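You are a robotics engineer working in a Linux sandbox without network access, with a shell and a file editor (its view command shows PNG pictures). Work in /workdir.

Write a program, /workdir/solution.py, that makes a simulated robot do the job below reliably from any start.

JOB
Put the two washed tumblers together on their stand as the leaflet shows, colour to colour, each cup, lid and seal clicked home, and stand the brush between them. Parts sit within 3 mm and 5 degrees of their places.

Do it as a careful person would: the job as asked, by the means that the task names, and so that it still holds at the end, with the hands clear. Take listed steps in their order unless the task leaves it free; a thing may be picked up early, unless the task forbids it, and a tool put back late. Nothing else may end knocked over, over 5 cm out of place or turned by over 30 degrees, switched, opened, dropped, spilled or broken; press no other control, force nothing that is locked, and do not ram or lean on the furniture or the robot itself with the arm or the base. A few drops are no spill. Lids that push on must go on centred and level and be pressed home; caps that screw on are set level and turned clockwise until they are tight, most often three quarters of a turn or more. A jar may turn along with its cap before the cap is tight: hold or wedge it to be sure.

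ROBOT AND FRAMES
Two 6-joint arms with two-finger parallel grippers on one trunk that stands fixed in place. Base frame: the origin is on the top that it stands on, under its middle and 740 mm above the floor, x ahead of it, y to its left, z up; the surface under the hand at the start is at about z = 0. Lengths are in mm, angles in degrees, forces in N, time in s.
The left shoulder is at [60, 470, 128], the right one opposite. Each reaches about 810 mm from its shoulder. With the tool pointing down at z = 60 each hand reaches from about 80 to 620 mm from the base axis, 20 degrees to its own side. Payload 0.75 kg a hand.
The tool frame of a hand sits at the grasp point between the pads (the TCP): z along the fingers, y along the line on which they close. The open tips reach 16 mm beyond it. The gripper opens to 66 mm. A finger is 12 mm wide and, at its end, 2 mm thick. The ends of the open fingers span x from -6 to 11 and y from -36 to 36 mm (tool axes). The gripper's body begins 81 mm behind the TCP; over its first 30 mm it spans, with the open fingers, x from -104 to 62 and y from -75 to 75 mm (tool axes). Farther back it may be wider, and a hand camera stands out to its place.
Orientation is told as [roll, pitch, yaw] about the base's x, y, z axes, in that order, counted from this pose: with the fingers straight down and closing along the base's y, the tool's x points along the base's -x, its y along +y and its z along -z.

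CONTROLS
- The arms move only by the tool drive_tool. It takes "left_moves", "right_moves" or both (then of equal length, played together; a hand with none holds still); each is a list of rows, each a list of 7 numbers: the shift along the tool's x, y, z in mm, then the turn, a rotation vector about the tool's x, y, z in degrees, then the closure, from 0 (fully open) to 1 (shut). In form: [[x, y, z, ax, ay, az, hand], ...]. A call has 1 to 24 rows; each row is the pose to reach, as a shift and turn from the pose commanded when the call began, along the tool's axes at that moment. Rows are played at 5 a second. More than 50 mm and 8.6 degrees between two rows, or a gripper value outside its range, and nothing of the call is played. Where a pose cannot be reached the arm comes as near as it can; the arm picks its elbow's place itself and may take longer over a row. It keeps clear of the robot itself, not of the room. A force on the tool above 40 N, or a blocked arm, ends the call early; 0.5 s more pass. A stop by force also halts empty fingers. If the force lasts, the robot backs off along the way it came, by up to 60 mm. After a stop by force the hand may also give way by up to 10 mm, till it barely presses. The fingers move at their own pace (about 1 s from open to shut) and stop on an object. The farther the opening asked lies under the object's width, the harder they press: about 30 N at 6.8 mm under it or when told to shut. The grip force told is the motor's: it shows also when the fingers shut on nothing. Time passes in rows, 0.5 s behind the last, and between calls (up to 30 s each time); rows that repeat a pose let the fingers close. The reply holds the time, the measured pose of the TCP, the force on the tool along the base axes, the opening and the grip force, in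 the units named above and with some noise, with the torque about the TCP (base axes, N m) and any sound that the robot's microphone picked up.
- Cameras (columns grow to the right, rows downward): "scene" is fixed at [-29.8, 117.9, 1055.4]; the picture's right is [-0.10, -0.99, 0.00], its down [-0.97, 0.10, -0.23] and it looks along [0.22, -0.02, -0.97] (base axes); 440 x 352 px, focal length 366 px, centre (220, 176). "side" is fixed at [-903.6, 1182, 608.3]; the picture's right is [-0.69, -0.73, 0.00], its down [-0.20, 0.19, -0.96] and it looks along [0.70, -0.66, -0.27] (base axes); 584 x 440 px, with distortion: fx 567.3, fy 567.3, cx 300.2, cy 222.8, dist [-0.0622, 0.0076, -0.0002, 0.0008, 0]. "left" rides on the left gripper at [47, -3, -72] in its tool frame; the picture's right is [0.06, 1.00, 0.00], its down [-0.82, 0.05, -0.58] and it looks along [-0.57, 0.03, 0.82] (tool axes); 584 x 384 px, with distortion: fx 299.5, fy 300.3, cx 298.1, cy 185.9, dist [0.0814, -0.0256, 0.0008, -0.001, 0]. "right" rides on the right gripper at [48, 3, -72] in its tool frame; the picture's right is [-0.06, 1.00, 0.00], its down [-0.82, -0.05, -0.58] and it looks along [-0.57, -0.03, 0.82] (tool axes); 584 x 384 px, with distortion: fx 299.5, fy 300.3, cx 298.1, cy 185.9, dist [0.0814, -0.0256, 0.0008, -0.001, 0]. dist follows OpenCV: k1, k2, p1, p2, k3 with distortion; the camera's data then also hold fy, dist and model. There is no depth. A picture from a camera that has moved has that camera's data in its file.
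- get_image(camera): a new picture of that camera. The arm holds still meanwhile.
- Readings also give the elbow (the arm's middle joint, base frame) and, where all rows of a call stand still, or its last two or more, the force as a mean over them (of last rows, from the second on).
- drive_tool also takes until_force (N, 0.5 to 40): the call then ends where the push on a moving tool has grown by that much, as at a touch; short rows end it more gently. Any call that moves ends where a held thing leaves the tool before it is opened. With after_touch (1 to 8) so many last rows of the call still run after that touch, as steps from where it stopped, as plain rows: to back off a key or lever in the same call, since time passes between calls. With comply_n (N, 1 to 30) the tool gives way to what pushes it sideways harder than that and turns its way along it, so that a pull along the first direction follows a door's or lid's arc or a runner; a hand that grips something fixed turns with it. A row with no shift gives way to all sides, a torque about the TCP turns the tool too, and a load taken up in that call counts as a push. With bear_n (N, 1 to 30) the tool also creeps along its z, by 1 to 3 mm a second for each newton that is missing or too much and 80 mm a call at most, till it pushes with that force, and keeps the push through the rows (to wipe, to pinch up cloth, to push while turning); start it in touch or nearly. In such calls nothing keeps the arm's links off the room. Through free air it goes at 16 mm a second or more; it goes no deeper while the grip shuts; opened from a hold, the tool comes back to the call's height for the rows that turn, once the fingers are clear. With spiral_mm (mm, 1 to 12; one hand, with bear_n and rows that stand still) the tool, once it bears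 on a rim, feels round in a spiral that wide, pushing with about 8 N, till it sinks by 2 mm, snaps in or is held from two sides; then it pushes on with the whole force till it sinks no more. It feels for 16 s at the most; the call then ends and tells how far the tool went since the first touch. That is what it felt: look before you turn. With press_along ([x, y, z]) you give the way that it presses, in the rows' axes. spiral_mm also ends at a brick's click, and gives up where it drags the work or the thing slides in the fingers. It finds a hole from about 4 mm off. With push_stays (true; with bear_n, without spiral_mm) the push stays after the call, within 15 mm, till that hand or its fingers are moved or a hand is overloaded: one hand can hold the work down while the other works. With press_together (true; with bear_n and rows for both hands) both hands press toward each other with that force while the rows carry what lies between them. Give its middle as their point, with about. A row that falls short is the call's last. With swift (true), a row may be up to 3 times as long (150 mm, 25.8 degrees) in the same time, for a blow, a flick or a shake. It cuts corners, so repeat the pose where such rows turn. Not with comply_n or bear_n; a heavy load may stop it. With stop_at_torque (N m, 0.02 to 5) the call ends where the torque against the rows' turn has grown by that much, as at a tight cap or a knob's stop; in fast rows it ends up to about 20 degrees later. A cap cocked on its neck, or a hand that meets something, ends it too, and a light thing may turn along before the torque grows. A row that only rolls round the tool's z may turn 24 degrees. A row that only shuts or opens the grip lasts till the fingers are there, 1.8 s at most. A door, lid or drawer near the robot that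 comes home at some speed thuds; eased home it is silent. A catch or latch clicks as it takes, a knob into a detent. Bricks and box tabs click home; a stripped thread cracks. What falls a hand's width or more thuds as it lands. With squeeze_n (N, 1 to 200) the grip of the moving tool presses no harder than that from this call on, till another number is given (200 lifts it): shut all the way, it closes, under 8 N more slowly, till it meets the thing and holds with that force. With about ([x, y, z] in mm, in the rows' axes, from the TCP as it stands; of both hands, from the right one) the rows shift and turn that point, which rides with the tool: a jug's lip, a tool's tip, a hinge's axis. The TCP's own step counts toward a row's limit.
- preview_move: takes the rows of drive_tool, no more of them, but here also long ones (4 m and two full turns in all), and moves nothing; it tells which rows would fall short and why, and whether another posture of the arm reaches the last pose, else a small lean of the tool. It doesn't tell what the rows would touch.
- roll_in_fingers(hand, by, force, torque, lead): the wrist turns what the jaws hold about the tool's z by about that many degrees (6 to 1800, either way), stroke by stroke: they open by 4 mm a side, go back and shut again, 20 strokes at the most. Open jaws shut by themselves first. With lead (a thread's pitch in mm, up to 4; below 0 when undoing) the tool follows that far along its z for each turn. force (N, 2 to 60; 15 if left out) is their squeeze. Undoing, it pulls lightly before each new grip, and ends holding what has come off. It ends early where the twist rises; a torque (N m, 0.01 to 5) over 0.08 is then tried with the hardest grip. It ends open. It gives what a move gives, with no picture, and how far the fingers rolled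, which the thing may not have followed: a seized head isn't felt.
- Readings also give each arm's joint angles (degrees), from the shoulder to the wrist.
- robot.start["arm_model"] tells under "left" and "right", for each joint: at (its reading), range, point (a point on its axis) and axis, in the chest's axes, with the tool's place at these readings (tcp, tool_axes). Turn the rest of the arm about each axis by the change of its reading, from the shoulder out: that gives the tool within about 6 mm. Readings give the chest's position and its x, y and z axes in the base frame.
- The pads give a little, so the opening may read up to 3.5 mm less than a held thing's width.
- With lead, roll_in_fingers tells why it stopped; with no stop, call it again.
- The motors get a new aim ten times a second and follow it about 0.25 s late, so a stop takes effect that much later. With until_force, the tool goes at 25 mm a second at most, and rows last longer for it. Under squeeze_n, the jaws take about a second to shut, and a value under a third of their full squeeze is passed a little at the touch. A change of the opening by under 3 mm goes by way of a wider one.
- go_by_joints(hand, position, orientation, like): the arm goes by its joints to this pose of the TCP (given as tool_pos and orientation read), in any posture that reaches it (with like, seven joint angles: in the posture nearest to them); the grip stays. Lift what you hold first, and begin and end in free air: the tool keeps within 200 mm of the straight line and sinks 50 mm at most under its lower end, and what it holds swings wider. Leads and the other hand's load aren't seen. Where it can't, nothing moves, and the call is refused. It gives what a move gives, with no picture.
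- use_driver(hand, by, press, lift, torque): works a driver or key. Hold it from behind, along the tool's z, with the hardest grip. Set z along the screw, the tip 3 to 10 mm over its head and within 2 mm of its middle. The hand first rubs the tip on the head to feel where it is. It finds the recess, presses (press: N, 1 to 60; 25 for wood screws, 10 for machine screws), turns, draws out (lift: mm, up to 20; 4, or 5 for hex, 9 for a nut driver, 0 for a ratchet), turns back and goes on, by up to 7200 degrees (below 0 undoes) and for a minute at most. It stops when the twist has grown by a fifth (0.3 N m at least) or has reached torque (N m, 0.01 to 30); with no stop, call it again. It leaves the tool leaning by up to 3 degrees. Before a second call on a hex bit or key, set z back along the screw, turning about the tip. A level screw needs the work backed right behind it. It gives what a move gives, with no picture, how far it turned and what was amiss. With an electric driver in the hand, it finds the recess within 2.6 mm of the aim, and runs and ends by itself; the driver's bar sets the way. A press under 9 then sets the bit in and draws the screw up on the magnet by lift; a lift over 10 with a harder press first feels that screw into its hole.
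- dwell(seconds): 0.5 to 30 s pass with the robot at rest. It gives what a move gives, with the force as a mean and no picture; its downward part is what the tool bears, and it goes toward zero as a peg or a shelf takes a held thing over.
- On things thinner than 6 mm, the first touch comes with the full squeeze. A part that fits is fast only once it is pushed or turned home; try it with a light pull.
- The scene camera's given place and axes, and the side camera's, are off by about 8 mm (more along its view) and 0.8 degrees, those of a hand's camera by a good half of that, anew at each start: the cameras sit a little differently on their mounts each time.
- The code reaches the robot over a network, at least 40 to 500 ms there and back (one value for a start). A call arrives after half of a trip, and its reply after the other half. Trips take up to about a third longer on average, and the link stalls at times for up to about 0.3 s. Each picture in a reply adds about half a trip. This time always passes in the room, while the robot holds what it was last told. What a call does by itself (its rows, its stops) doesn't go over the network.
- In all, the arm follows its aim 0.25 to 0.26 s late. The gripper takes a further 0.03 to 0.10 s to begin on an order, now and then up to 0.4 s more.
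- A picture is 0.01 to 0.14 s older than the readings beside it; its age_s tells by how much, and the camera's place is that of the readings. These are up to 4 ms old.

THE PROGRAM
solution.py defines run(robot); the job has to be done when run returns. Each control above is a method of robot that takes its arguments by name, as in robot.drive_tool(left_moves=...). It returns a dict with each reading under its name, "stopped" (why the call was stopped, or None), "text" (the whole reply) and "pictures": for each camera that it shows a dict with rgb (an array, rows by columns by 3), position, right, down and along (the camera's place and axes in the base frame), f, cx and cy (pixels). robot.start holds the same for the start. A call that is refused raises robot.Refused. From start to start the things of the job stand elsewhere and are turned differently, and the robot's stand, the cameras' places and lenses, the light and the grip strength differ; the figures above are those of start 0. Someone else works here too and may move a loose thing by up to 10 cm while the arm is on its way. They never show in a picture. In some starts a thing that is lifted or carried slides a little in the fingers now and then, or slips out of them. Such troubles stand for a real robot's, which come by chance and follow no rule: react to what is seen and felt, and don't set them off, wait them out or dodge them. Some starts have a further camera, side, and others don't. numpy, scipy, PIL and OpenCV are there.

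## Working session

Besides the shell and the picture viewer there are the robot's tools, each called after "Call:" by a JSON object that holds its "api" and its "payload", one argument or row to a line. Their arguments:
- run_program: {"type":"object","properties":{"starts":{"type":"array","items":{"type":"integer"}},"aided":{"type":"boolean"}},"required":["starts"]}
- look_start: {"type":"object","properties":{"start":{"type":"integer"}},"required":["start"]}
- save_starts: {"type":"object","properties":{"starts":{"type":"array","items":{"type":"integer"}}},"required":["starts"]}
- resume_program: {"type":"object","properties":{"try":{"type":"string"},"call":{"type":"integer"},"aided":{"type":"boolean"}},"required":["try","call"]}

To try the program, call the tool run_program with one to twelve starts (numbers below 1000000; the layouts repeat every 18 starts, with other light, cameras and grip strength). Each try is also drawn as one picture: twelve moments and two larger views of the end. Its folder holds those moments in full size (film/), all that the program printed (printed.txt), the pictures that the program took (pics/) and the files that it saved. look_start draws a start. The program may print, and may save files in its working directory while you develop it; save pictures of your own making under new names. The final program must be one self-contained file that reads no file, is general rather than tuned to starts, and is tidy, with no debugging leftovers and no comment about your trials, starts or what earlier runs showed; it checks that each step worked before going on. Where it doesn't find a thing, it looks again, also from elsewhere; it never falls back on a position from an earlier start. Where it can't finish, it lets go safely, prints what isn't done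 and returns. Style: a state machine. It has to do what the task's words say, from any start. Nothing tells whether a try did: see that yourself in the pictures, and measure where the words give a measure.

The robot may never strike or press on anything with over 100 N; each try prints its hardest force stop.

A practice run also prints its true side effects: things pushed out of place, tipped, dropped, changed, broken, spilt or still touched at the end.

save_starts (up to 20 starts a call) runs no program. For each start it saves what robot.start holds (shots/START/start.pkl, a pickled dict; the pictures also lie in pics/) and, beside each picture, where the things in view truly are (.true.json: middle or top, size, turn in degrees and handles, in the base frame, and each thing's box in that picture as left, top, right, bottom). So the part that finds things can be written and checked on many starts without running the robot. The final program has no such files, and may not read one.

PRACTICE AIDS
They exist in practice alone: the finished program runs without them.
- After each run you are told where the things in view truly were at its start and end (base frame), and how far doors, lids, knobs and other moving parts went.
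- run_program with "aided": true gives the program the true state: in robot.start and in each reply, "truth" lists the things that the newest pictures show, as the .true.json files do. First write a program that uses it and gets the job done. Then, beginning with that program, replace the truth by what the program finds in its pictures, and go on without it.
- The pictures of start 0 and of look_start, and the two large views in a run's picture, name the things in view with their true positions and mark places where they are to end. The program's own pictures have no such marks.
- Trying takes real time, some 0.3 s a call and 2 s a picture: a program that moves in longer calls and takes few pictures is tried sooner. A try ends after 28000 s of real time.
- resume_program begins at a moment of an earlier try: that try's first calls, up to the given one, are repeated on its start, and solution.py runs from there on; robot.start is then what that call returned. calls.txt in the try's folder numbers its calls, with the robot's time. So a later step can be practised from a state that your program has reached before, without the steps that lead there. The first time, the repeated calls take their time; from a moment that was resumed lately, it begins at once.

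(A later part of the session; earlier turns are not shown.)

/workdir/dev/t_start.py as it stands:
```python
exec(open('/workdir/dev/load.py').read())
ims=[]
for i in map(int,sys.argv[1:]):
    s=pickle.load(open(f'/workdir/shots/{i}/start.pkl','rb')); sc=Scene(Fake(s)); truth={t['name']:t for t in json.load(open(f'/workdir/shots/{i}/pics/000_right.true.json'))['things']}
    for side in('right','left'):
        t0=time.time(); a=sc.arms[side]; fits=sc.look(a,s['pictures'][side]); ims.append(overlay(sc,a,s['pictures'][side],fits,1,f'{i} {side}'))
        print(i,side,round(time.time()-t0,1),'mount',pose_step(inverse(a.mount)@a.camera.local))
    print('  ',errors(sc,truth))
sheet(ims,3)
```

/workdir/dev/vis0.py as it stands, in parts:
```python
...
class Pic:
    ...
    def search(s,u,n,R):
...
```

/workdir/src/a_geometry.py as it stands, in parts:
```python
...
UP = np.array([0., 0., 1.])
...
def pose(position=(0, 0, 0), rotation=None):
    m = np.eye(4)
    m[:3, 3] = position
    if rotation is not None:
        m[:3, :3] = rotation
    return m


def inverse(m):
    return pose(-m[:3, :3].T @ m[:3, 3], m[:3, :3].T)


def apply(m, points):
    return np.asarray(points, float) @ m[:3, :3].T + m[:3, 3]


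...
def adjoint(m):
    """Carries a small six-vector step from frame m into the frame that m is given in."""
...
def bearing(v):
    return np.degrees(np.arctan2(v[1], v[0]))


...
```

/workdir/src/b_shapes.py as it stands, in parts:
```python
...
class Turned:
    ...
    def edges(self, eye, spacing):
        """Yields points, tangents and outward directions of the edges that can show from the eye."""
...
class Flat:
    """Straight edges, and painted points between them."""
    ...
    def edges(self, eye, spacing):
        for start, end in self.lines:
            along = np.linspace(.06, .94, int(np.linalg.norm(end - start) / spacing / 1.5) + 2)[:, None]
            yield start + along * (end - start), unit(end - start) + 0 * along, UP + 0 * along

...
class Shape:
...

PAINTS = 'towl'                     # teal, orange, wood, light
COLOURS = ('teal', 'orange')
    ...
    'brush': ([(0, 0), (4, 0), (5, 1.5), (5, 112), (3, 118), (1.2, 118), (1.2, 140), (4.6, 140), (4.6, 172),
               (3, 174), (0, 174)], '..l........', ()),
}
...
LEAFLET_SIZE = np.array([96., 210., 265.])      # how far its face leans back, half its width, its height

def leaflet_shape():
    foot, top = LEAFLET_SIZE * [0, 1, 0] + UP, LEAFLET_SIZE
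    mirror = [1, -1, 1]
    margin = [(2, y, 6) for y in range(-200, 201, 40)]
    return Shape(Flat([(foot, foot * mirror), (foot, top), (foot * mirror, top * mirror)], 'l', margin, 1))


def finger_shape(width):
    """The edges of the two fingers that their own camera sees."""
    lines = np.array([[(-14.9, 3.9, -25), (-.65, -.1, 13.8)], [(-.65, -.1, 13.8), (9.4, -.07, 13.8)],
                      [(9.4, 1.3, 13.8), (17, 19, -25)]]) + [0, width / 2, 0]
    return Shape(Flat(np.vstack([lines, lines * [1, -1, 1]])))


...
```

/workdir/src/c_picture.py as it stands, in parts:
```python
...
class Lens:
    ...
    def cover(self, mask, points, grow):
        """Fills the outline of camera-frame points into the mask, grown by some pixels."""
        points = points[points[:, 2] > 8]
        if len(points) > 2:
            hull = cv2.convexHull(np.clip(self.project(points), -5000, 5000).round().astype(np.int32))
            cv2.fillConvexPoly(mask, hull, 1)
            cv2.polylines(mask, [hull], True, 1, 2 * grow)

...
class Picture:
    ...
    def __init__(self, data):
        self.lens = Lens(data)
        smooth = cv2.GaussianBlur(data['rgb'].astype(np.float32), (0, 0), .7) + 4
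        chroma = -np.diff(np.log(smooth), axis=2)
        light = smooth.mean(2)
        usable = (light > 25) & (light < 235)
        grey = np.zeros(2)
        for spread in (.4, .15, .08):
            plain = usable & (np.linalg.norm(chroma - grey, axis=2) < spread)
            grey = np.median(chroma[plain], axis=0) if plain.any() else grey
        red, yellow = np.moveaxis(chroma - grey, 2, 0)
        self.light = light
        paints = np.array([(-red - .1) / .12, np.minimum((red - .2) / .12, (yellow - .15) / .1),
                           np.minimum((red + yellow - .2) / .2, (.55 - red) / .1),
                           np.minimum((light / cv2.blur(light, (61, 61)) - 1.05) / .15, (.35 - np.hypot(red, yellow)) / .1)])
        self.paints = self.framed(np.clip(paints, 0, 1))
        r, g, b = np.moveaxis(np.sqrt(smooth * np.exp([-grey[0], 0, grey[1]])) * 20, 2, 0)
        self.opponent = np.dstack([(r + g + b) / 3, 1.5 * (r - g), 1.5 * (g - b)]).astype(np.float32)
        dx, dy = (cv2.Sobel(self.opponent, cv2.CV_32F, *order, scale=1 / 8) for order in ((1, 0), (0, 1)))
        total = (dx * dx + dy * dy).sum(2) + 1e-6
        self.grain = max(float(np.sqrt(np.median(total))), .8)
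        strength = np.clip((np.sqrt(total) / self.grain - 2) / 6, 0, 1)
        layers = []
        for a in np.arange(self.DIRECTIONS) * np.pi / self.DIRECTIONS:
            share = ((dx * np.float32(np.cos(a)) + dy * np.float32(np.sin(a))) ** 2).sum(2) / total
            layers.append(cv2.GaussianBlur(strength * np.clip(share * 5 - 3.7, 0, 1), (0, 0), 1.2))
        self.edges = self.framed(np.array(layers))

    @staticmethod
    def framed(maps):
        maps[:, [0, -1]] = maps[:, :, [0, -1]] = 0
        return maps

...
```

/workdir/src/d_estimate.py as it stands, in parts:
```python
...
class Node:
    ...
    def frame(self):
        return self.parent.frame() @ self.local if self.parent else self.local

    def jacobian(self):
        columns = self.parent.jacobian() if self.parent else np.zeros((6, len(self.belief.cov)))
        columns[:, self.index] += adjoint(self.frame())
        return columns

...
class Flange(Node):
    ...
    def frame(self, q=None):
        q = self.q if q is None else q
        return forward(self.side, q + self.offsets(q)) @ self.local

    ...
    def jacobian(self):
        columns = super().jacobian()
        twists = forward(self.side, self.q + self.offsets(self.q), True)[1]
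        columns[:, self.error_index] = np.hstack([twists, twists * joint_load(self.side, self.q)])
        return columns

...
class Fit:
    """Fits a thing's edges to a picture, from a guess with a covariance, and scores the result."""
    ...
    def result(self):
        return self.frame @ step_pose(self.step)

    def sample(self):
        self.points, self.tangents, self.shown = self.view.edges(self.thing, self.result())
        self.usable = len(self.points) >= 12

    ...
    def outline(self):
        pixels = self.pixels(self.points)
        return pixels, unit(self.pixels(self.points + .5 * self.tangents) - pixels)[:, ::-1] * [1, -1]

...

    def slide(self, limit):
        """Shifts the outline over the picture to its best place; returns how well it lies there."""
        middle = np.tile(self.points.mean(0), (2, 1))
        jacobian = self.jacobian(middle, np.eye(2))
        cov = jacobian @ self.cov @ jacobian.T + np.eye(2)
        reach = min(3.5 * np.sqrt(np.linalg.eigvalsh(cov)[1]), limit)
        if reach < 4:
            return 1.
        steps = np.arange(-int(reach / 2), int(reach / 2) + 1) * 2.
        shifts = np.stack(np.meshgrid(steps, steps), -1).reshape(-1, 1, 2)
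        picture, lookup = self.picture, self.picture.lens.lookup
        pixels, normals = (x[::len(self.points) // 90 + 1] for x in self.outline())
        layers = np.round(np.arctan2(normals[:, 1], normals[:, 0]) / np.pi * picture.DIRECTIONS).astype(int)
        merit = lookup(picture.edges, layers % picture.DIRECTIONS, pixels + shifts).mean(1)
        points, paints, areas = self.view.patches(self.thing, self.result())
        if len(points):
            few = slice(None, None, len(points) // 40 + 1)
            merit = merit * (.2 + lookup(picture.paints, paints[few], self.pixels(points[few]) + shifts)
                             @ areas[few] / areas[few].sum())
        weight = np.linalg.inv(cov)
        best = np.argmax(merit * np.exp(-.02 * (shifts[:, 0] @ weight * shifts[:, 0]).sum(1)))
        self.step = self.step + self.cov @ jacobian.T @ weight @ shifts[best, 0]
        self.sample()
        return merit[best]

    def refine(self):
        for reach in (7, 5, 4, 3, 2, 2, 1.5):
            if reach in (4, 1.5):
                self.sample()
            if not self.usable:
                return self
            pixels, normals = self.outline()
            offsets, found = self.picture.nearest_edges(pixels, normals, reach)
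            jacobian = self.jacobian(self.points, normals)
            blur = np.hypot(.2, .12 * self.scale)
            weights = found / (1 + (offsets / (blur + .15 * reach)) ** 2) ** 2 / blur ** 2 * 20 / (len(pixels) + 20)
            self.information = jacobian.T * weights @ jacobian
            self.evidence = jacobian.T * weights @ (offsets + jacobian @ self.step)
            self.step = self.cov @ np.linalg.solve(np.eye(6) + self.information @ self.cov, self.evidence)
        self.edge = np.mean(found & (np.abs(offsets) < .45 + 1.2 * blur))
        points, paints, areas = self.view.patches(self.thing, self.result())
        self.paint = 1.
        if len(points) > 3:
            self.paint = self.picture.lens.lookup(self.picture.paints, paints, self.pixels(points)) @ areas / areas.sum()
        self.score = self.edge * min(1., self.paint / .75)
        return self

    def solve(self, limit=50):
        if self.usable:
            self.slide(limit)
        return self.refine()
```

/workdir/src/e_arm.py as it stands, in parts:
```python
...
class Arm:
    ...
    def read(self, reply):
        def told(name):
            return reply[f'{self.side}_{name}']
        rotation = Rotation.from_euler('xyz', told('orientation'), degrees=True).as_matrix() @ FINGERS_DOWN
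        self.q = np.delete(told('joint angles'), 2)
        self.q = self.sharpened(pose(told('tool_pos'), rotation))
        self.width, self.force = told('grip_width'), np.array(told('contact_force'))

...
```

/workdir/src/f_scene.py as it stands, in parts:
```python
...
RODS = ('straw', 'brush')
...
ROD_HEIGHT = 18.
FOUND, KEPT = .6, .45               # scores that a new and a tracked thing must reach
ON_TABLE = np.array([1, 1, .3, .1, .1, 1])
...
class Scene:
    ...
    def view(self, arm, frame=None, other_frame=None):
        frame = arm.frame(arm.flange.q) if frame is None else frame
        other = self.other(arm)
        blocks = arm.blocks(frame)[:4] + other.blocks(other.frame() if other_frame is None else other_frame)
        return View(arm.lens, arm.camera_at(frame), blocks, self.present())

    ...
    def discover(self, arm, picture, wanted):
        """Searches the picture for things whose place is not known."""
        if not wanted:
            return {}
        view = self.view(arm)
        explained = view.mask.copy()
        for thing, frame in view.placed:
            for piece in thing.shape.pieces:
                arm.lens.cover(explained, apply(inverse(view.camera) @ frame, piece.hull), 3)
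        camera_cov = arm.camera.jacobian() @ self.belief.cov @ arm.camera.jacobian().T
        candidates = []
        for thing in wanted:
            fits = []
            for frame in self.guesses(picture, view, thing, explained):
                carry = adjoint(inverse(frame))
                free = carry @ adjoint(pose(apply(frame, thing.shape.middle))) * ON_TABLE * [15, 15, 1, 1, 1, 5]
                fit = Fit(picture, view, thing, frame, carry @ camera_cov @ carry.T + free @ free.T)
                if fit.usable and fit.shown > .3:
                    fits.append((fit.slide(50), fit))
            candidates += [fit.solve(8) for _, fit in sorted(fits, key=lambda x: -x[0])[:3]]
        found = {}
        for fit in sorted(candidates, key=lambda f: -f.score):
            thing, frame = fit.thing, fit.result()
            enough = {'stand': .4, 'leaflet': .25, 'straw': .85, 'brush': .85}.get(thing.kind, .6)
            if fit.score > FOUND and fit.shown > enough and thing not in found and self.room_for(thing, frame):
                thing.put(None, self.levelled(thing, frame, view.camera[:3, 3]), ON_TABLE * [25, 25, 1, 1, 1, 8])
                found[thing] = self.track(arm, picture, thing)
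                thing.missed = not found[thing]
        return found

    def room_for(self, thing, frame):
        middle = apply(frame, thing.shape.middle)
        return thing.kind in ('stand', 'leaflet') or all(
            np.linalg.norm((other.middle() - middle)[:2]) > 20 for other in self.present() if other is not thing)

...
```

View /tmp/m.png

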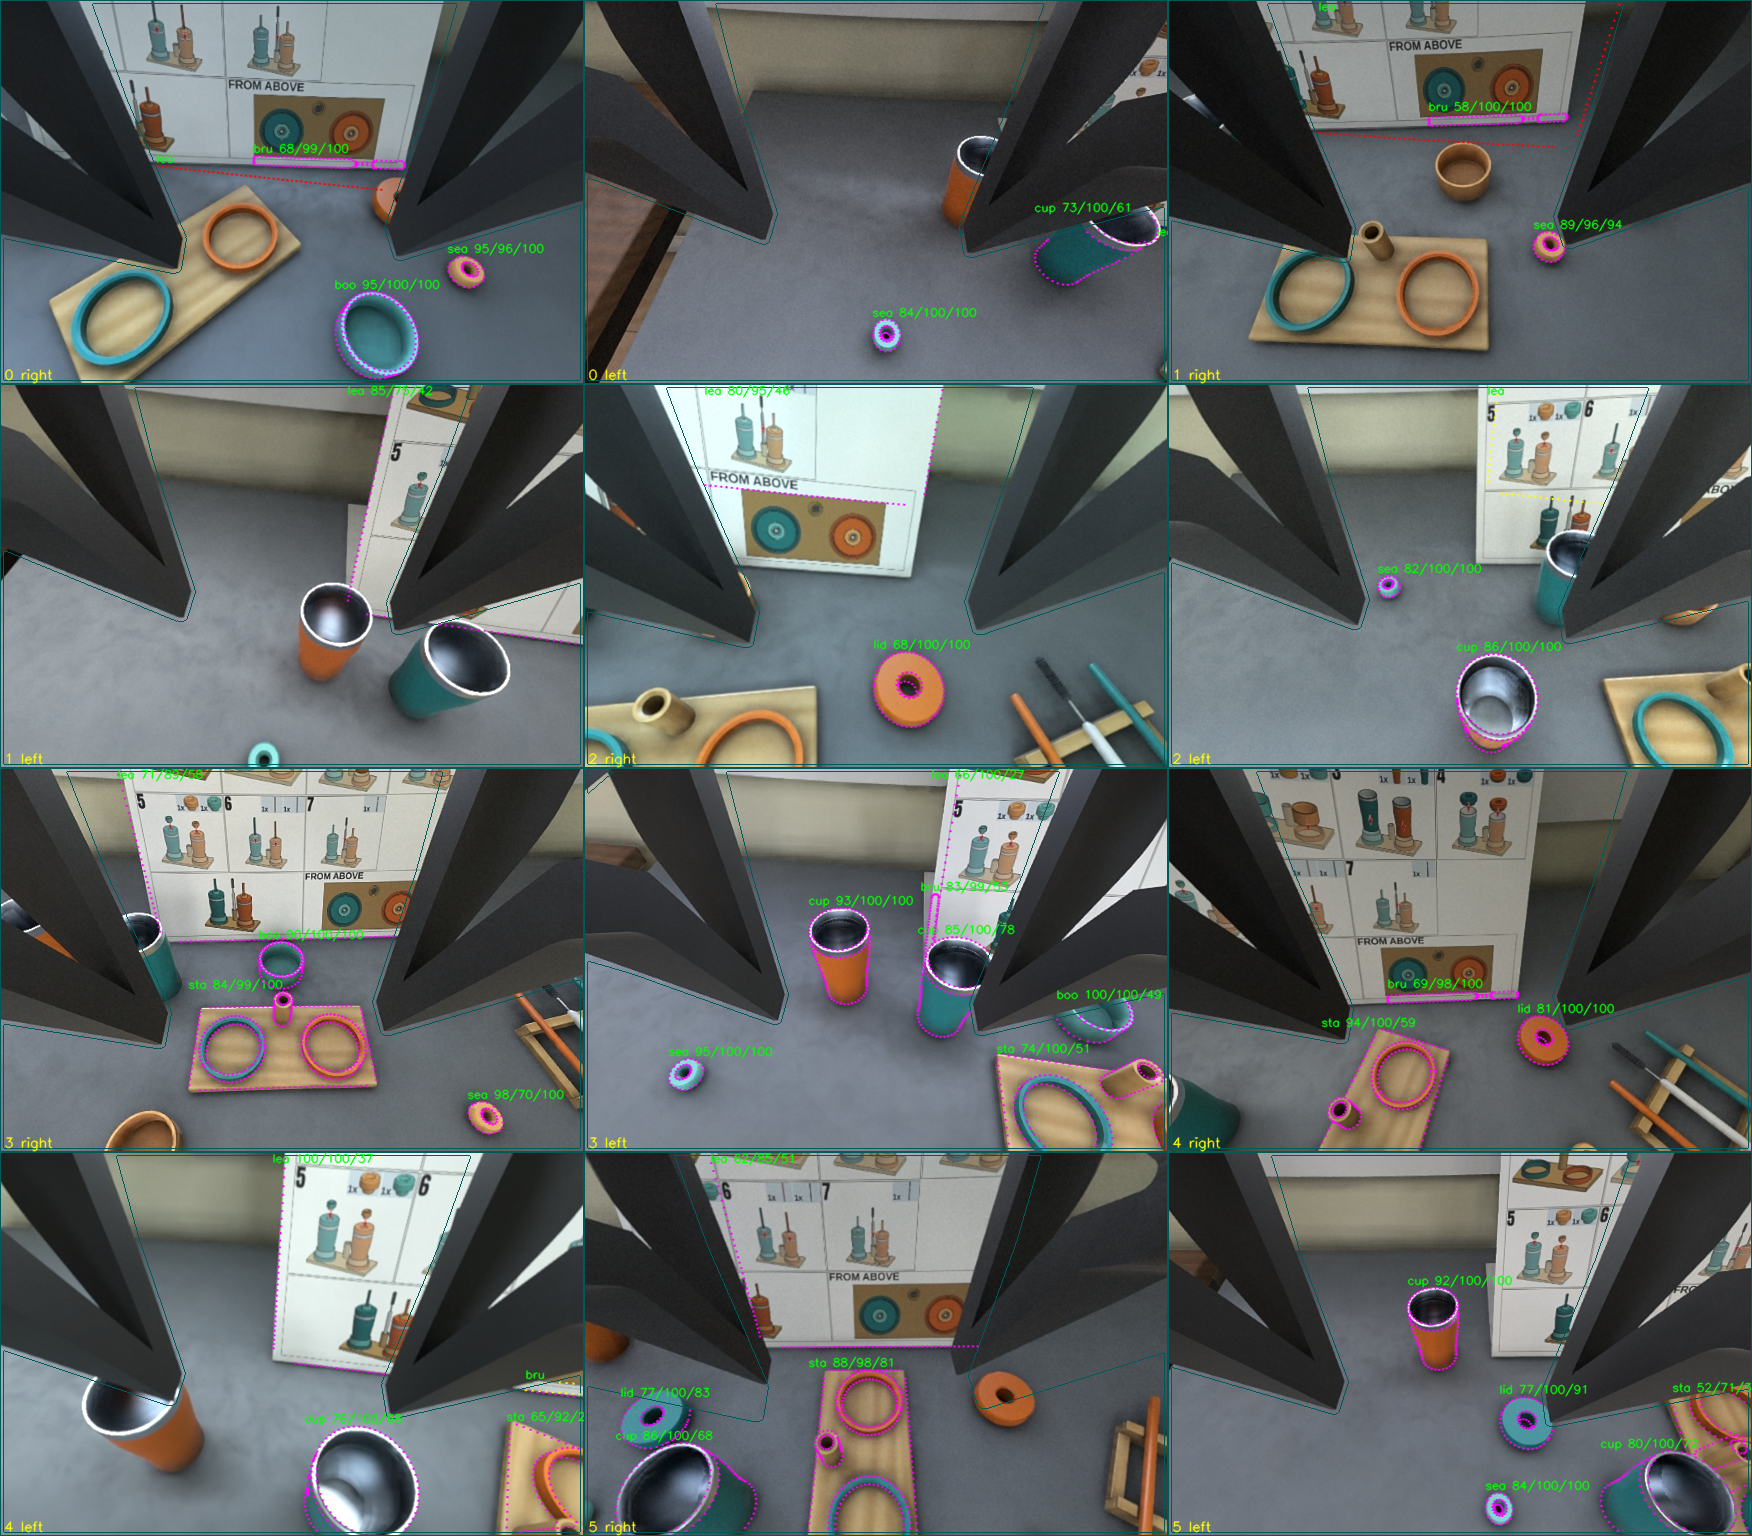

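```bash
cd /workdir; python3 - <<'E'
import re
p='src/d_estimate.py'; s=open(p).read()
a=s.index("    def slide(self, limit):"); b=s.index("    def refine(self):")
s=s[:a]+'''    def search(self, effort=1.):
        """Tries poses drawn from the covariance, ever closer round the best; returns that one's merit."""
        picture, lookup = self.picture, self.picture.lens.lookup
        few = slice(None, None, len(self.points) // 60 + 1)
        pixels, normals = (x[few] for x in self.outline())
        layers = np.round(np.arctan2(normals[:, 1], normals[:, 0]) / np.pi * picture.DIRECTIONS).astype(int)
        patches, paints, areas = self.view.patches(self.thing, self.result())
        some = slice(None, None, len(patches) // 30 + 1)
        points = np.vstack([self.points[few], patches[some]])
        values, vectors = np.linalg.eigh(self.cov)
        root = vectors * np.sqrt(np.maximum(values, 0))
        motion = self.jacobian(np.repeat(points, 2, 0), np.tile(np.eye(2), (len(points), 1))) @ root
        _, sizes, modes = np.linalg.svd(motion / np.sqrt(len(points)), full_matrices=False)
        if sizes[0] < 1.2:
            return 1.
        motion, start = (motion @ modes.T).T.astype(np.float32), self.pixels(points).astype(np.float32)
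        count = int(np.clip(effort * 20 * np.prod(1 + sizes / 2.5), 150, 6000 * effort))
        random, best = np.random.default_rng(0), np.zeros((1, 6))
        for level, spread in ((1, 1.4), (1, np.minimum(3.5 / sizes, .7)), (0, np.minimum(2 / sizes, .5)),
                              (0, np.minimum(1 / sizes, .3))):
            tries = np.vstack([best, best[np.arange(count) % len(best)] + random.normal(size=(count, 6)) * spread])
            moved = start + (tries.astype(np.float32) @ motion).reshape(len(tries), -1, 2)
            merit = lookup(picture.edges[level], layers % picture.DIRECTIONS, moved[:, :len(pixels)]).mean(1)
            if len(patches):
                share = lookup(picture.paints, paints[some], moved[:, len(pixels):]) @ areas[some] / areas[some].sum()
                merit = merit * (.1 + share)
            merit = merit * np.exp(-.015 * (tries ** 2).sum(1))
            best, count = tries[np.argsort(-merit)[:count // 60 + 2]], max(count // 2, 150)
        self.step = self.step + root @ modes.T @ best[0]
        self.sample()
        return merit.max()

'''+s[b:]
s=s.replace('''    def solve(self, limit=50):
        if self.usable:
            self.slide(limit)
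''','''    def solve(self):
        if self.usable:
            self.search()
''')
open(p,'w').write(s)
p='src/c_picture.py'; s=open(p).read()
s=s.replace('''            layers.append(cv2.GaussianBlur(strength * np.clip(share * 5 - 3.7, 0, 1), (0, 0), 1.2))
        self.edges = self.framed(np.array(layers))
''','''            layers.append(strength * np.clip(share * 5 - 3.7, 0, 1))
        self.edges = [self.framed(np.array([cv2.GaussianBlur(layer, (0, 0), blur) for layer in layers]))
                      for blur in (1., 3.)]
''')
s=s.replace('''        paints = np.array([(-red - .1) / .12, np.minimum((red - .2) / .12, (yellow - .15) / .1),
                           np.minimum((red + yellow - .2) / .2, (.55 - red) / .1),
                           np.minimum((light / cv2.blur(light, (61, 61)) - 1.05) / .15, (.35 - np.hypot(red, yellow)) / .1)])
''','''        standing_out = light / cv2.blur(light, (41, 41))
        paints = np.array([(-red - .1) / .12, np.minimum((red - .2) / .12, (yellow - .15) / .1),
                           np.minimum((red + yellow - .2) / .2, (.55 - red) / .1),
                           np.minimum((standing_out - 1.05) / .15, (.35 - np.hypot(red, yellow)) / .1),
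                           np.minimum((.97 - standing_out) / .12, (.35 - np.hypot(red, yellow)) / .1)])
''')
open(p,'w').write(s)
p='src/b_shapes.py'; s=open(p).read()
s=s.replace("PAINTS = 'towl'                     # teal, orange, wood, light","PAINTS = 'towld'                    # teal, orange, wood, light, dark")
s=s.replace("'..l........'","'..l....d...'")
a=s.index("def leaflet_shape"); b=s.index("def finger_shape")
s=s[:a]+'''def leaflet_shape():
    foot, mirror = LEAFLET_SIZE * [0, 1, 0] + UP, [1, -1, 1]
    top = foot + LEAFLET_SIZE * [.4, 0, .4]
    along = range(-200, 201, 25)
    return Shape(Flat([(foot, foot * mirror)], 'd', [(-8, y, 0) for y in along], 1),
                 Flat([(foot, top), (foot * mirror, top * mirror)], 'l', [(2, y, 6) for y in along], 1))


'''+s[b:]
open(p,'w').write(s)
p='src/f_scene.py'; s=open(p).read()
s=s.replace('''                    fits.append((fit.slide(50), fit))
            candidates += [fit.solve(8) for _, fit in sorted(fits, key=lambda x: -x[0])[:3]]
''','''                    fits.append((fit.search(.3), fit))
            for _, fit in sorted(fits, key=lambda x: -x[0])[:3]:
                candidates.append(max(fit.refine(), self.guess(arm, picture, view, thing, fit.result(), .3).solve(),
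                                      key=lambda f: f.score))
''')
s=s.replace('''                carry = adjoint(inverse(frame))
                free = carry @ adjoint(pose(apply(frame, thing.shape.middle))) * ON_TABLE * [15, 15, 1, 1, 1, 5]
                fit = Fit(picture, view, thing, frame, carry @ camera_cov @ carry.T + free @ free.T)
''','''                fit = self.guess(arm, picture, view, thing, frame, 1.)
''')
s=s.replace('''        camera_cov = arm.camera.jacobian() @ self.belief.cov @ arm.camera.jacobian().T
''','''        if self.leaflet.known:
            face = (LEAFLET_SIZE + [0, 6, 0]) * [(0, 1, 0), (0, -1, 0), (1, 1, 1), (1, -1, 1)] - [6, 0, 0]
            arm.lens.cover(explained, apply(inverse(view.camera) @ self.leaflet.frame(), face), 3)
        else:
            wanted = [thing for thing in wanted if thing.kind != 'brush']
''')
s=s.replace('''    def room_for(self''','''    def guess(self, arm, picture, view, thing, frame, freedom):
        """A fit that starts from a rough place on the table."""
        carry = adjoint(inverse(frame))
        camera = carry @ arm.camera.jacobian()
        free = carry @ adjoint(pose(apply(frame, thing.shape.middle))) * ON_TABLE * [12, 12, 1, 1, 1, 5] * freedom
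        return Fit(picture, view, thing, frame, camera @ self.belief.cov @ camera.T + free @ free.T)

    def room_for(self''')
s=s.replace("FOUND, KEPT = .6, .45 ","FOUND, KEPT = .62, .5 ")
open(p,'w').write(s)
E
cat >> dev/load.py <<'E'
def verbose():
    old=Fit.refine
    def f(s):
        old(s); print('     fit',s.thing.name,np.round(apply(s.result(),s.thing.shape.middle)),'yaw',round(bearing(s.result()[:3,2 if s.thing.kind in RODS else 0])),'e/p/shown %.2f %.2f %.2f'%(s.edge,s.paint,s.shown),'step',s.step); return s
    Fit.refine=f
if os.environ.get('V'): verbose()
E
V=1 python3 dev/t_start.py 1 | cut -c1-170;  python3 dev/t_start.py $(seq 0 17) | cut -c1-330
```

```text
     fit fingers [289. -21. 218.] yaw -179 e/p/shown 0.98 1.00 1.00 step [-1.15 -1.12 -1.59 -0.25 -0.04 -0.55]
     fit stand [336.  45.  30.] yaw -97 e/p/shown 0.83 1.00 0.90 step [15.88 -4.   -2.85  3.15 -3.59 -6.45]
     fit stand [336.  45.  30.] yaw -97 e/p/shown 0.84 1.00 0.90 step [ 0.03  0.03  0.08  0.26 -0.03 -0.04]
     fit stand [336.  45.  30.] yaw -97 e/p/shown 0.81 1.00 0.90 step [ 6.02  5.68 -3.03  3.34 -3.47 -6.41]
     fit stand [336.  45.  30.] yaw -97 e/p/shown 0.84 1.00 0.90 step [ 0.07 -0.01  0.2   0.18 -0.1  -0.07]
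     fit stand [336.  45.  30.] yaw -97 e/p/shown 0.82 1.00 0.90 step [ 16.84 -14.62  -2.79   3.5   -3.24   8.53]
     fit stand [336.  45.  30.] yaw -97 e/p/shown 0.84 1.00 0.90 step [ 0.01  0.06  0.05  0.31  0.01 -0.05]
     fit stand [336.  45.  30.] yaw -97 e/p/shown 0.83 1.00 0.90 step [ 1.11  3.07 -2.87  3.48 -3.37  0.15]
     fit leaflet [548.  53.  54.] yaw -4 e/p/shown 0.82 0.97 0.69 step [ 3.41 -5.3  -0.04 -0.04  0.02  2.49]
     fit leaflet [548.  53.  54.] yaw -4 e/p/shown 0.80 0.97 0.69 step [ 0.06 -0.34 -0.07 -0.02  0.03 -0.02]
     fit leaflet [548.  53.  54.] yaw -3 e/p/shown 0.82 0.97 0.69 step [ 2.79  3.76 -0.05 -0.01  0.01 -3.47]
     fit leaflet [548.  53.  54.] yaw -3 e/p/shown 0.80 0.97 0.69 step [ 0.04  0.32 -0.02 -0.01  0.01 -0.01]
     fit leaflet [548.  53.  54.] yaw -3 e/p/shown 0.82 0.97 0.69 step [ 2.47  4.58  0.09  0.01 -0.01 -0.46]
     fit leaflet [548.  53.  54.] yaw -3 e/p/shown 0.82 0.97 0.69 step [ 0.05 -0.07 -0.05 -0.02  0.02 -0.02]
     fit leaflet [548.  52.  54.] yaw -3 e/p/shown 0.80 0.97 0.69 step [ 0.08 -1.2  -0.1  -0.03  0.04  0.03]
     fit orange boot [438. -21.  16.] yaw 1 e/p/shown 0.97 1.00 1.00 step [-1.84  0.17  1.01 -0.04 -0.4   0.7 ]
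     fit orange boot [438. -21.  16.] yaw 1 e/p/shown 0.97 1.00 1.00 step [-0.19  0.01  0.45 -0.04 -0.19  0.1 ]
     fit orange boot [ 333. -106.   15.] yaw -1 e/p/shown 0.12 0.34 0.83 step [-11.45 -11.46   0.2   -0.1    0.16  -0.73]
     fit orange boot [ 333. -106.   15.] yaw -1 e/p/shown 0.13 0.36 0.82 step [ 0.85 -0.65  0.03 -0.01  0.01 -0.05]
     fit orange cup [433. -21.  53.] yaw 0 e/p/shown 0.24 1.00 1.00 step [33.22  8.09  0.24  0.11 -0.2   0.48]
     fit orange cup [433. -22.  53.] yaw 1 e/p/shown 0.22 1.00 1.00 step [ 0.06 -0.71  0.23 -0.04 -0.    0.07]
     fit orange cup [333. -60.  52.] yaw 1 e/p/shown 0.21 1.00 0.89 step [ 4.   22.63 -0.15  0.07 -0.09  0.9 ]
     fit orange cup [330. -60.  52.] yaw 1 e/p/shown 0.20 1.00 0.90 step [-3.32  0.38  0.02 -0.01  0.07 -0.06]
     fit orange lid [452. -21.  11.] yaw 0 e/p/shown 0.36 0.94 1.00 step [ 8.98  0.08 -0.06  0.04 -0.01 -0.06]
     fit orange lid [452. -23.  11.] yaw 0 e/p/shown 0.39 0.91 1.00 step [ 0.04 -1.25 -0.01 -0.02  0.01 -0.23]
     fit orange lid [ 352. -110.   11.] yaw 0 e/p/shown 0.18 0.34 0.59 step [  6.89 -13.99   0.11  -0.03   0.01  -0.49]
     fit orange lid [ 356. -107.   11.] yaw 0 e/p/shown 0.12 0.38 0.64 step [ 3.94  2.54 -0.18  0.09 -0.16  0.79]
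     fit orange seal [346. -95.  10.] yaw 0 e/p/shown 0.79 0.96 0.94 step [-0.28  0.87  0.08 -0.02  0.05 -0.38]
     fit orange seal [346. -95.  10.] yaw 0 e/p/shown 0.79 0.96 0.94 step [-0.01  0.    0.02 -0.01  0.04 -0.07]
     fit orange seal [452.  -3.  10.] yaw 0 e/p/shown 0.24 1.00 1.00 step [34.2   2.57  0.32  0.1  -0.22 -0.01]
     fit orange seal [453.  -3.  10.] yaw 0 e/p/shown 0.27 0.98 1.00 step [ 1.45 -0.05  0.08  0.01 -0.03  0.07]
     fit orange seal [453.  -2.   9.] yaw 0 e/p/shown 0.27 1.00 1.00 step [ 1.23 -1.08 -0.04 -0.02  0.03 -0.16]
     fit orange seal [454.  -3.  10.] yaw 0 e/p/shown 0.24 0.98 1.00 step [ 1.37 -0.69  0.07  0.01 -0.03 -0.06]
     fit orange straw [383. -33.  17.] yaw -3 e/p/shown 0.15 0.42 0.98 step [  0.04  -1.87 -55.65   8.04   0.54  -0.25]
     fit orange straw [372. -37.  17.] yaw -7 e/p/shown 0.29 0.35 0.97 step [ -0.1    1.85 -10.09   4.     0.34  -0.19]
     fit orange straw [406.  -0.  18.] yaw 9 e/p/shown 0.14 0.34 0.95 step [  0.04  22.95 -31.86  -4.85   0.04   0.04]
     fit orange straw [374.  -9.  18.] yaw 9 e/p/shown 0.23 0.53 0.90 step [ -0.95  -4.6  -32.92  -0.43   0.92  -0.41]
     fit brush [382. 187.  18.] yaw -109 e/p/shown 0.00 0.00 0.00 step [ 0.05 13.41  0.61  0.11 -0.    0.01]
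     fit brush [382. 187.  18.] yaw -109 e/p/shown 0.00 0.00 0.00 step [0. 0. 0. 0. 0. 0.]
     fit brush [458. 138.  18.] yaw 25 e/p/shown 0.00 0.00 0.00 step [-0.07 14.68 -3.59  0.59 -0.03  0.02]
     fit brush [458. 138.  18.] yaw 25 e/p/shown 0.00 0.00 0.00 step [0. 0. 0. 0. 0. 0.]
     fit brush [ 371. -193.   20.] yaw 106 e/p/shown 0.00 0.00 0.00 step [ -2.49 -12.08 -21.41  -0.16   0.26   0.09]
     fit brush [ 371. -193.   20.] yaw 106 e/p/shown 0.00 0.00 0.00 step [0. 0. 0. 0. 0. 0.]
     fit orange boot [438. -21.  16.] yaw 2 e/p/shown 0.96 1.00 1.00 step [-0.65  0.05  1.01 -0.03 -0.41  0.84]
     fit orange seal [342. -96.  10.] yaw -1 e/p/shown 0.79 0.95 0.94 step [-3.39 -0.72  0.07 -0.03  0.03 -0.83]
1 right 1.6 mount [ 1.41 -1.64  0.58  0.14 -0.27  0.28]
     fit fingers [393. 329. 256.] yaw 180 e/p/shown 1.00 1.00 1.00 step [-5.32 -0.59 -0.94 -0.05 -0.02  0.12]
     fit leaflet [525.  55.  39.] yaw -6 e/p/shown 0.73 0.85 0.47 step [-22.74   2.97 -14.15   0.08   2.52  -1.55]
     fit teal boot [457. 186. -16.] yaw 2 e/p/shown 0.31 0.88 1.00 step [  8.23  -7.09 -31.23   0.46   1.83   1.96]
     fit teal boot [465. 178. -38.] yaw 2 e/p/shown 0.30 0.95 1.00 step [  8.21  -8.6  -21.82   0.27   0.86   0.51]
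     fit teal boot [466. 150.  15.] yaw 1 e/p/shown 0.16 0.18 1.00 step [-39.28  -8.9   -0.07   0.13   0.81   0.59]
     fit teal boot [462. 180. -23.] yaw 6 e/p/shown 0.30 0.88 1.00 step [ -4.51  29.6  -38.42   1.34   4.93   5.39]
     fit teal boot [365. 355.  16.] yaw 1 e/p/shown 0.08 0.55 0.36 step [-13.39  12.71   0.98   0.13   0.61   0.65]
     fit teal boot [360. 355.  16.] yaw 1 e/p/shown 0.12 0.50 0.32 step [-5.19 -0.37 -0.14  0.08  0.45  0.55]
     fit teal cup [447. 196.  54.] yaw -1 e/p/shown 0.50 1.00 0.96 step [ 11.94 -11.22   1.28   0.37  -1.99  -0.95]
     fit teal cup [446. 196.  54.] yaw -1 e/p/shown 0.60 1.00 0.96 step [-0.19  1.11  0.52  0.46 -0.29  0.41]
     fit teal cup [357. 356.  54.] yaw 1 e/p/shown 0.09 1.00 0.31 step [-16.69  16.21   1.8    0.13   0.64   0.72]
     fit teal cup [354. 355.  54.] yaw 1 e/p/shown 0.14 1.00 0.30 step [-3.38 -0.9   0.04  0.06  0.24  0.36]
     fit orange cup [473. 291.  55.] yaw -1 e/p/shown 0.63 1.00 1.00 step [19.64 -4.12  2.26  1.22 -1.28 -0.74]
     fit orange cup [473. 292.  55.] yaw 0 e/p/shown 0.77 1.00 1.00 step [ 0.09  0.64  0.08  0.58 -0.2   0.32]
     fit teal lid [458. 185. -19.] yaw 3 e/p/shown 0.28 0.92 1.00 step [ 15.2   36.44 -30.35   0.76   2.67   3.17]
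     fit teal lid [464. 178. -41.] yaw 4 e/p/shown 0.27 1.00 1.00 step [  7.34  -6.74 -21.48   0.28   0.95   0.67]
     fit teal lid [457. 186. -17.] yaw 2 e/p/shown 0.22 0.92 1.00 step [  8.04  -6.06 -28.     0.52   1.82   1.56]
     fit teal lid [462. 181. -33.] yaw 2 e/p/shown 0.24 0.99 1.00 step [  4.85  -5.2  -15.39   0.15   0.7    0.52]
     fit teal lid [463. 166.  -5.] yaw 1 e/p/shown 0.30 0.50 1.00 step [-39.    -5.37 -15.89   0.53   2.01   1.21]
     fit teal lid [464. 180. -37.] yaw 5 e/p/shown 0.28 1.00 1.00 step [  1.17  14.1  -32.1    0.83   3.2    3.31]
     fit orange lid [484. 291.  -5.] yaw 1 e/p/shown 0.21 0.67 1.00 step [ 11.35  -1.56 -16.34   0.17   0.69   0.57]
     fit orange lid [496. 289. -40.] yaw 2 e/p/shown 0.37 0.69 1.00 step [ 11.81  -2.73 -34.36   0.37   1.44   1.22]
     fit orange lid [486. 292. -12.] yaw 2 e/p/shown 0.18 0.67 1.00 step [-21.64 -25.54 -23.41   0.38   1.94   1.61]
     fit orange lid [498. 288. -46.] yaw 3 e/p/shown 0.39 0.69 1.00 step [ 12.27  -4.22 -33.17   0.32   1.39   1.11]
     fit teal seal [373. 343.   9.] yaw 0 e/p/shown 0.97 1.00 0.60 step [-5.32  0.42 -0.52  0.18 -0.48 -0.15]
     fit teal seal [373. 343.   9.] yaw 0 e/p/shown 1.00 1.00 0.58 step [ 0.04  0.05  0.07  0.22 -0.25  0.  ]
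     fit teal seal [446. 173.   2.] yaw 1 e/p/shown 0.12 0.85 1.00 step [ 0.77  4.73 -7.08  0.15  0.54  0.7 ]
     fit teal seal [447. 172.  -0.] yaw 1 e/p/shown 0.12 0.85 1.00 step [ 0.82 -1.31 -2.64  0.02  0.07  0.04]
     fit teal seal [468. 195.  14.] yaw 0 e/p/shown 0.26 0.79 1.00 step [-5.29  1.03  4.68 -0.06 -0.16 -0.16]
     fit teal seal [465. 197.  18.] yaw 0 e/p/shown 0.26 0.80 1.00 step [-2.85  2.21  4.2   0.01 -0.05  0.02]
     fit teal straw [405. 250.  36.] yaw -70 e/p/shown 0.21 0.29 1.00 step [-16.73  -6.19   0.45  -1.44  -0.71   1.02]
     fit teal straw [403. 250.  49.] yaw -71 e/p/shown 0.22 0.32 1.00 step [-12.66  -0.26   0.04   0.54  -0.64   0.89]
     fit teal straw [416. 221.  31.] yaw -72 e/p/shown 0.14 0.30 1.00 step [-11.83 -10.83  35.12   0.87  -0.93   1.36]
     fit teal straw [418. 221.  31.] yaw -73 e/p/shown 0.18 0.36 1.00 step [ 0.24  4.2  -0.08  1.12 -0.15  0.23]
     fit brush [509. 196.   0.] yaw 43 e/p/shown 0.39 0.63 0.96 step [ 15.43 -17.3   11.71 -16.1    1.6    1.29]
     fit brush [509. 197.   1.] yaw 43 e/p/shown 0.37 0.64 0.96 step [-0.77  0.46  0.36 -0.08 -0.08 -0.05]
     fit brush [526. 549.  18.] yaw -108 e/p/shown 0.00 0.69 0.66 step [0. 0. 0. 0. 0. 0.]
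     fit brush [539. 543.  22.] yaw -109 e/p/shown 0.00 0.00 0.00 step [-4.7  14.48  0.97  0.4   0.14  1.09]
     fit brush [558. 600.  20.] yaw 66 e/p/shown 0.00 0.00 0.07 step [-2.03 -6.07  0.76  5.4  -0.08 -0.69]
     fit brush [558. 600.  20.] yaw 66 e/p/shown 0.00 0.00 0.07 step [0. 0. 0. 0. 0. 0.]
     fit orange cup [473. 291.  55.] yaw -1 e/p/shown 0.70 1.00 1.00 step [ 0.09  1.3   2.06  1.35 -1.21 -0.68]
1 left 0.7 mount [ 0.94 -4.56 -2.31  0.09 -0.01 -0.12]
   {'stand': [2.4, 8.1, 3.6], 'leaflet': [6.5, -3.1, -0.0], 'orange boot': [0.7, 3.3, 0.1], 'orange cup': [10.2, 2.0, -0.5], 'orange seal': [-3.0, 6.6, -0.5]}
0 right 1.5 mount [ 0.46  2.01  0.57 -0.23 -0.02 -0.04]
0 left 1.0 mount [-0.71 -2.3  -6.26 -0.06 -0.14 -0.41]
   {'stand': [0.8, -0.7, 3.7], 'leaflet': [2.3, -11.3, -0.0], 'teal boot': [-7.4, 1.4, -0.1], 'teal cup': [8.7, -7.5, -0.5], 'teal seal': [3.2, -4.0, -0.5], 'orange seal': [-12.1, -1.2, -0.5]}
1 right 1.5 mount [ 1.41 -1.64  0.58  0.14 -0.27  0.28]
1 left 0.7 mount [ 0.94 -4.56 -2.31  0.09 -0.01 -0.12]
   {'stand': [2.4, 8.1, 3.6], 'leaflet': [6.5, -3.1, -0.0], 'orange boot': [0.7, 3.3, 0.1], 'orange cup': [10.2, 2.0, -0.5], 'orange seal': [-3.0, 6.6, -0.5]}
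2 right 1.4 mount [-1.44 -1.49  3.58 -0.08 -0.5  -0.13]
2 left 0.8 mount [ 2.23 -1.65 -3.3   0.2   0.57 -0.12]
   {'stand': [-10.7, -0.6, 3.7], 'leaflet': [-7.7, 2.4, 0.0], 'orange cup': [-11.1, 3.3, -0.6], 'orange lid': [-8.1, -0.2, -0.0], 'teal seal': [-7.9, 4.6, -0.5]}
3 right 1.9 mount [-2.61  3.44  1.77 -0.13 -0.29 -0.15]
3 left 0.8 mount [ 2.92  0.74 -7.49 -0.45  0.05  0.1 ]
   {'stand': [-4.2, -3.7, 3.5], 'leaflet': [-5.5, -19.8, 0.0], 'teal boot': [-3.5, -5.5, 0.1], 'teal cup': [1.0, -4.7, -0.5], 'orange cup': [4.5, -5.4, -0.5], 'teal seal': [7.5, -2.1, -0.5], 'orange seal': [-13.7, 0.8, -0.5]}
4 right 1.5 mount [-0.34  2.23  1.    0.03 -0.13  0.12]
4 left 0.7 mount [-0.93 -0.71  0.44 -0.22  0.01 -0.14]
   {'stand': [5.2, -6.1, 3.8], 'leaflet': [7.0, -1.8, -0.1], 'teal cup': [1.4, -5.8, -0.7], 'orange cup': [-0.5, -4.2, -0.5], 'orange lid': [8.5, -5.6, -0.0]}
5 right 1.8 mount [ -2.96  -7.39 -15.25   0.06   0.01  -0.12]
5 left 0.8 mount [-3.02  2.57 -0.97 -0.16 -0.04 -0.03]
   {'stand': [-2.3, 4.9, 3.8], 'leaflet': [-0.6, 9.6, -0.0], 'teal cup': [-3.9, 5.0, -0.7], 'orange cup': [-4.8, 7.6, -0.4], 'teal lid': [-5.0, 5.6, -0.2], 'orange lid': [0.4, 5.1, 0.1], 'teal seal': [-5.4, 5.1, -0.5]}
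6 right 1.3 mount [ 2.98 -1.83 -5.99 -0.02 -0.15  0.01]
6 left 0.4 mount [-7.9   3.02  5.36  0.11  0.06  0.06]
   {'stand': [4.8, -3.8, 3.6], 'leaflet': [7.3, -3.8, -0.0], 'orange lid': [2.6, -5.1, -0.0]}
7 right 1.6 mount [-0.5  -0.38 -6.2   0.05  0.   -0.05]
7 left 1.0 mount [ 1.02 -3.22  2.44  0.03 -0.08 -0.01]
   {'stand': [-1.4, -1.1, 3.7], 'leaflet': [18.4, 18.5, -0.0], 'orange boot': [-9.0, 10.4, 0.0], 'teal cup': [2.0, -1.4, -0.7], 'orange cup': [1.0, 12.3, -0.3], 'orange lid': [-7.4, -2.9, -0.0], 'teal seal': [-9.5, 0.5, -0.5]}
8 right 1.6 mount [ 1.4   2.82  3.38 -0.16 -0.16 -0.12]
8 left 1.1 mount [-0.97  0.6  -0.25 -0.15  0.11 -0.15]
   {'stand': [7.5, -2.9, 3.6], 'leaflet': [16.8, -107.0, 0.0], 'orange cup': [-2.5, -2.1, -0.5], 'teal seal': [3.2, 0.9, -0.5], 'orange seal': [10.6, -3.7, -0.5]}
9 right 1.3 mount [-1.17  0.47 -3.99  0.08  0.07 -0.24]
9 left 0.9 mount [ 0.79 -0.65  2.17 -0.35  0.08  0.19]
   {'stand': [0.5, 1.6, 3.6], 'leaflet': [2.5, 4.1, -0.0], 'teal cup': [3.2, 2.8, -0.5], 'orange cup': [4.8, 2.9, -0.5], 'teal seal': [5.2, 4.3, -0.5], 'orange seal': [-1.9, 2.4, -0.5]}
10 right 1.3 mount [ 2.15  0.19 -0.69 -0.04 -0.03 -0.15]
10 left 1.0 mount [ 6.31  2.25 -2.28 -0.23  0.17  0.12]
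   {'leaflet': [-3.2, -15.8, -0.0], 'teal cup': [-7.4, -12.1, -0.5], 'orange lid': [-6.9, -3.2, -0.0]}
11 right 1.3 mount [  1.53   3.24 -11.57  -0.01  -0.14  -0.4 ]
11 left 0.7 mount [-0.44 -2.06 -9.35 -0.2   0.3  -0.32]
   {'stand': [-0.2, -0.7, 3.6], 'leaflet': [0.6, 3.5, 0.0], 'teal cup': [-4.0, -0.3, -0.6], 'orange cup': [-4.8, 2.2, -0.5], 'orange lid': [1.0, -0.6, 0.0], 'orange seal': [1.1, -1.8, -0.5]}
12 right 1.7 mount [-0.21  0.64 -7.26 -0.12 -0.09 -0.12]
12 left 1.1 mount [-5.02  2.66 -0.68  0.07  0.11  0.13]
   {'leaflet?': [4.0, 168.2, 0.0], 'teal cup': [-3.0, 3.5, -0.6], 'orange cup?': [-111.2, -219.2, -0.5], 'orange lid': [4.3, 3.2, 0.1], 'teal seal': [17.5, 28.6, -0.5]}
13 right 1.7 mount [-0.69  1.28  2.92 -0.01  0.13  0.04]
13 left 0.8 mount [ 0.68 -1.6  -1.24 -0.04  0.4  -0.42]
   {'stand': [9.1, 0.8, 3.6], 'leaflet': [1.2, 2.1, -0.0], 'teal cup': [-3.6, -0.3, -0.5], 'orange cup': [-1.6, 3.9, -0.5], 'teal seal': [4.9, 6.1, -0.5]}
14 right 1.7 mount [-2.76 -4.83 -6.75 -0.07  0.08  0.45]
14 left 0.8 mount [ 0.75  5.28  3.91 -0.15  0.06  0.01]
   {'stand': [3.7, 8.5, 3.7], 'leaflet': [-3.5, 192.1, -0.0], 'orange cup': [1.2, 7.5, -0.6], 'orange lid': [4.5, 7.3, 0.1]}
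15 right 1.3 mount [-1.93  2.26 -4.39 -0.   -0.1  -0.24]
15 left 1.0 mount [-2.23 -2.22  7.2   0.12  0.1  -0.08]
   {'stand': [-11.3, -6.9, 3.5], 'leaflet': [-7.4, -13.7, -0.0], 'teal cup': [0.5, -8.0, -0.7], 'orange cup': [3.8, -8.2, -0.3]}
16 right 1.5 mount [ 1.03 -3.02 -1.15  0.05 -0.07 -0.28]
16 left 0.9 mount [  2.02   2.09 -11.04   0.11   0.11  -0.33]
   {'leaflet': [13.7, 23.5, -0.0], 'teal cup': [-0.7, 9.8, -0.5], 'orange cup': [-2.1, 14.3, -0.6], 'teal lid': [-4.9, 11.9, 0.0], 'orange lid': [21.6, 15.1, -0.0], 'teal seal': [-7.5, 15.8, -0.5]}
17 right 1.9 mount [-1.98 -2.73  3.67  0.07 -0.11 -0.05]
17 left 1.2 mount [-0.37 -5.24  0.15 -0.18  0.32  0.23]
   {'stand': [-7.3, 9.1, 3.6], 'leaflet': [-5.7, -130.6, -0.0], 'orange cup': [3.4, -0.5, -0.5], 'teal seal': [2.2, 1.8, -0.5], 'orange seal': [-6.6, 10.3, -0.5]}
```

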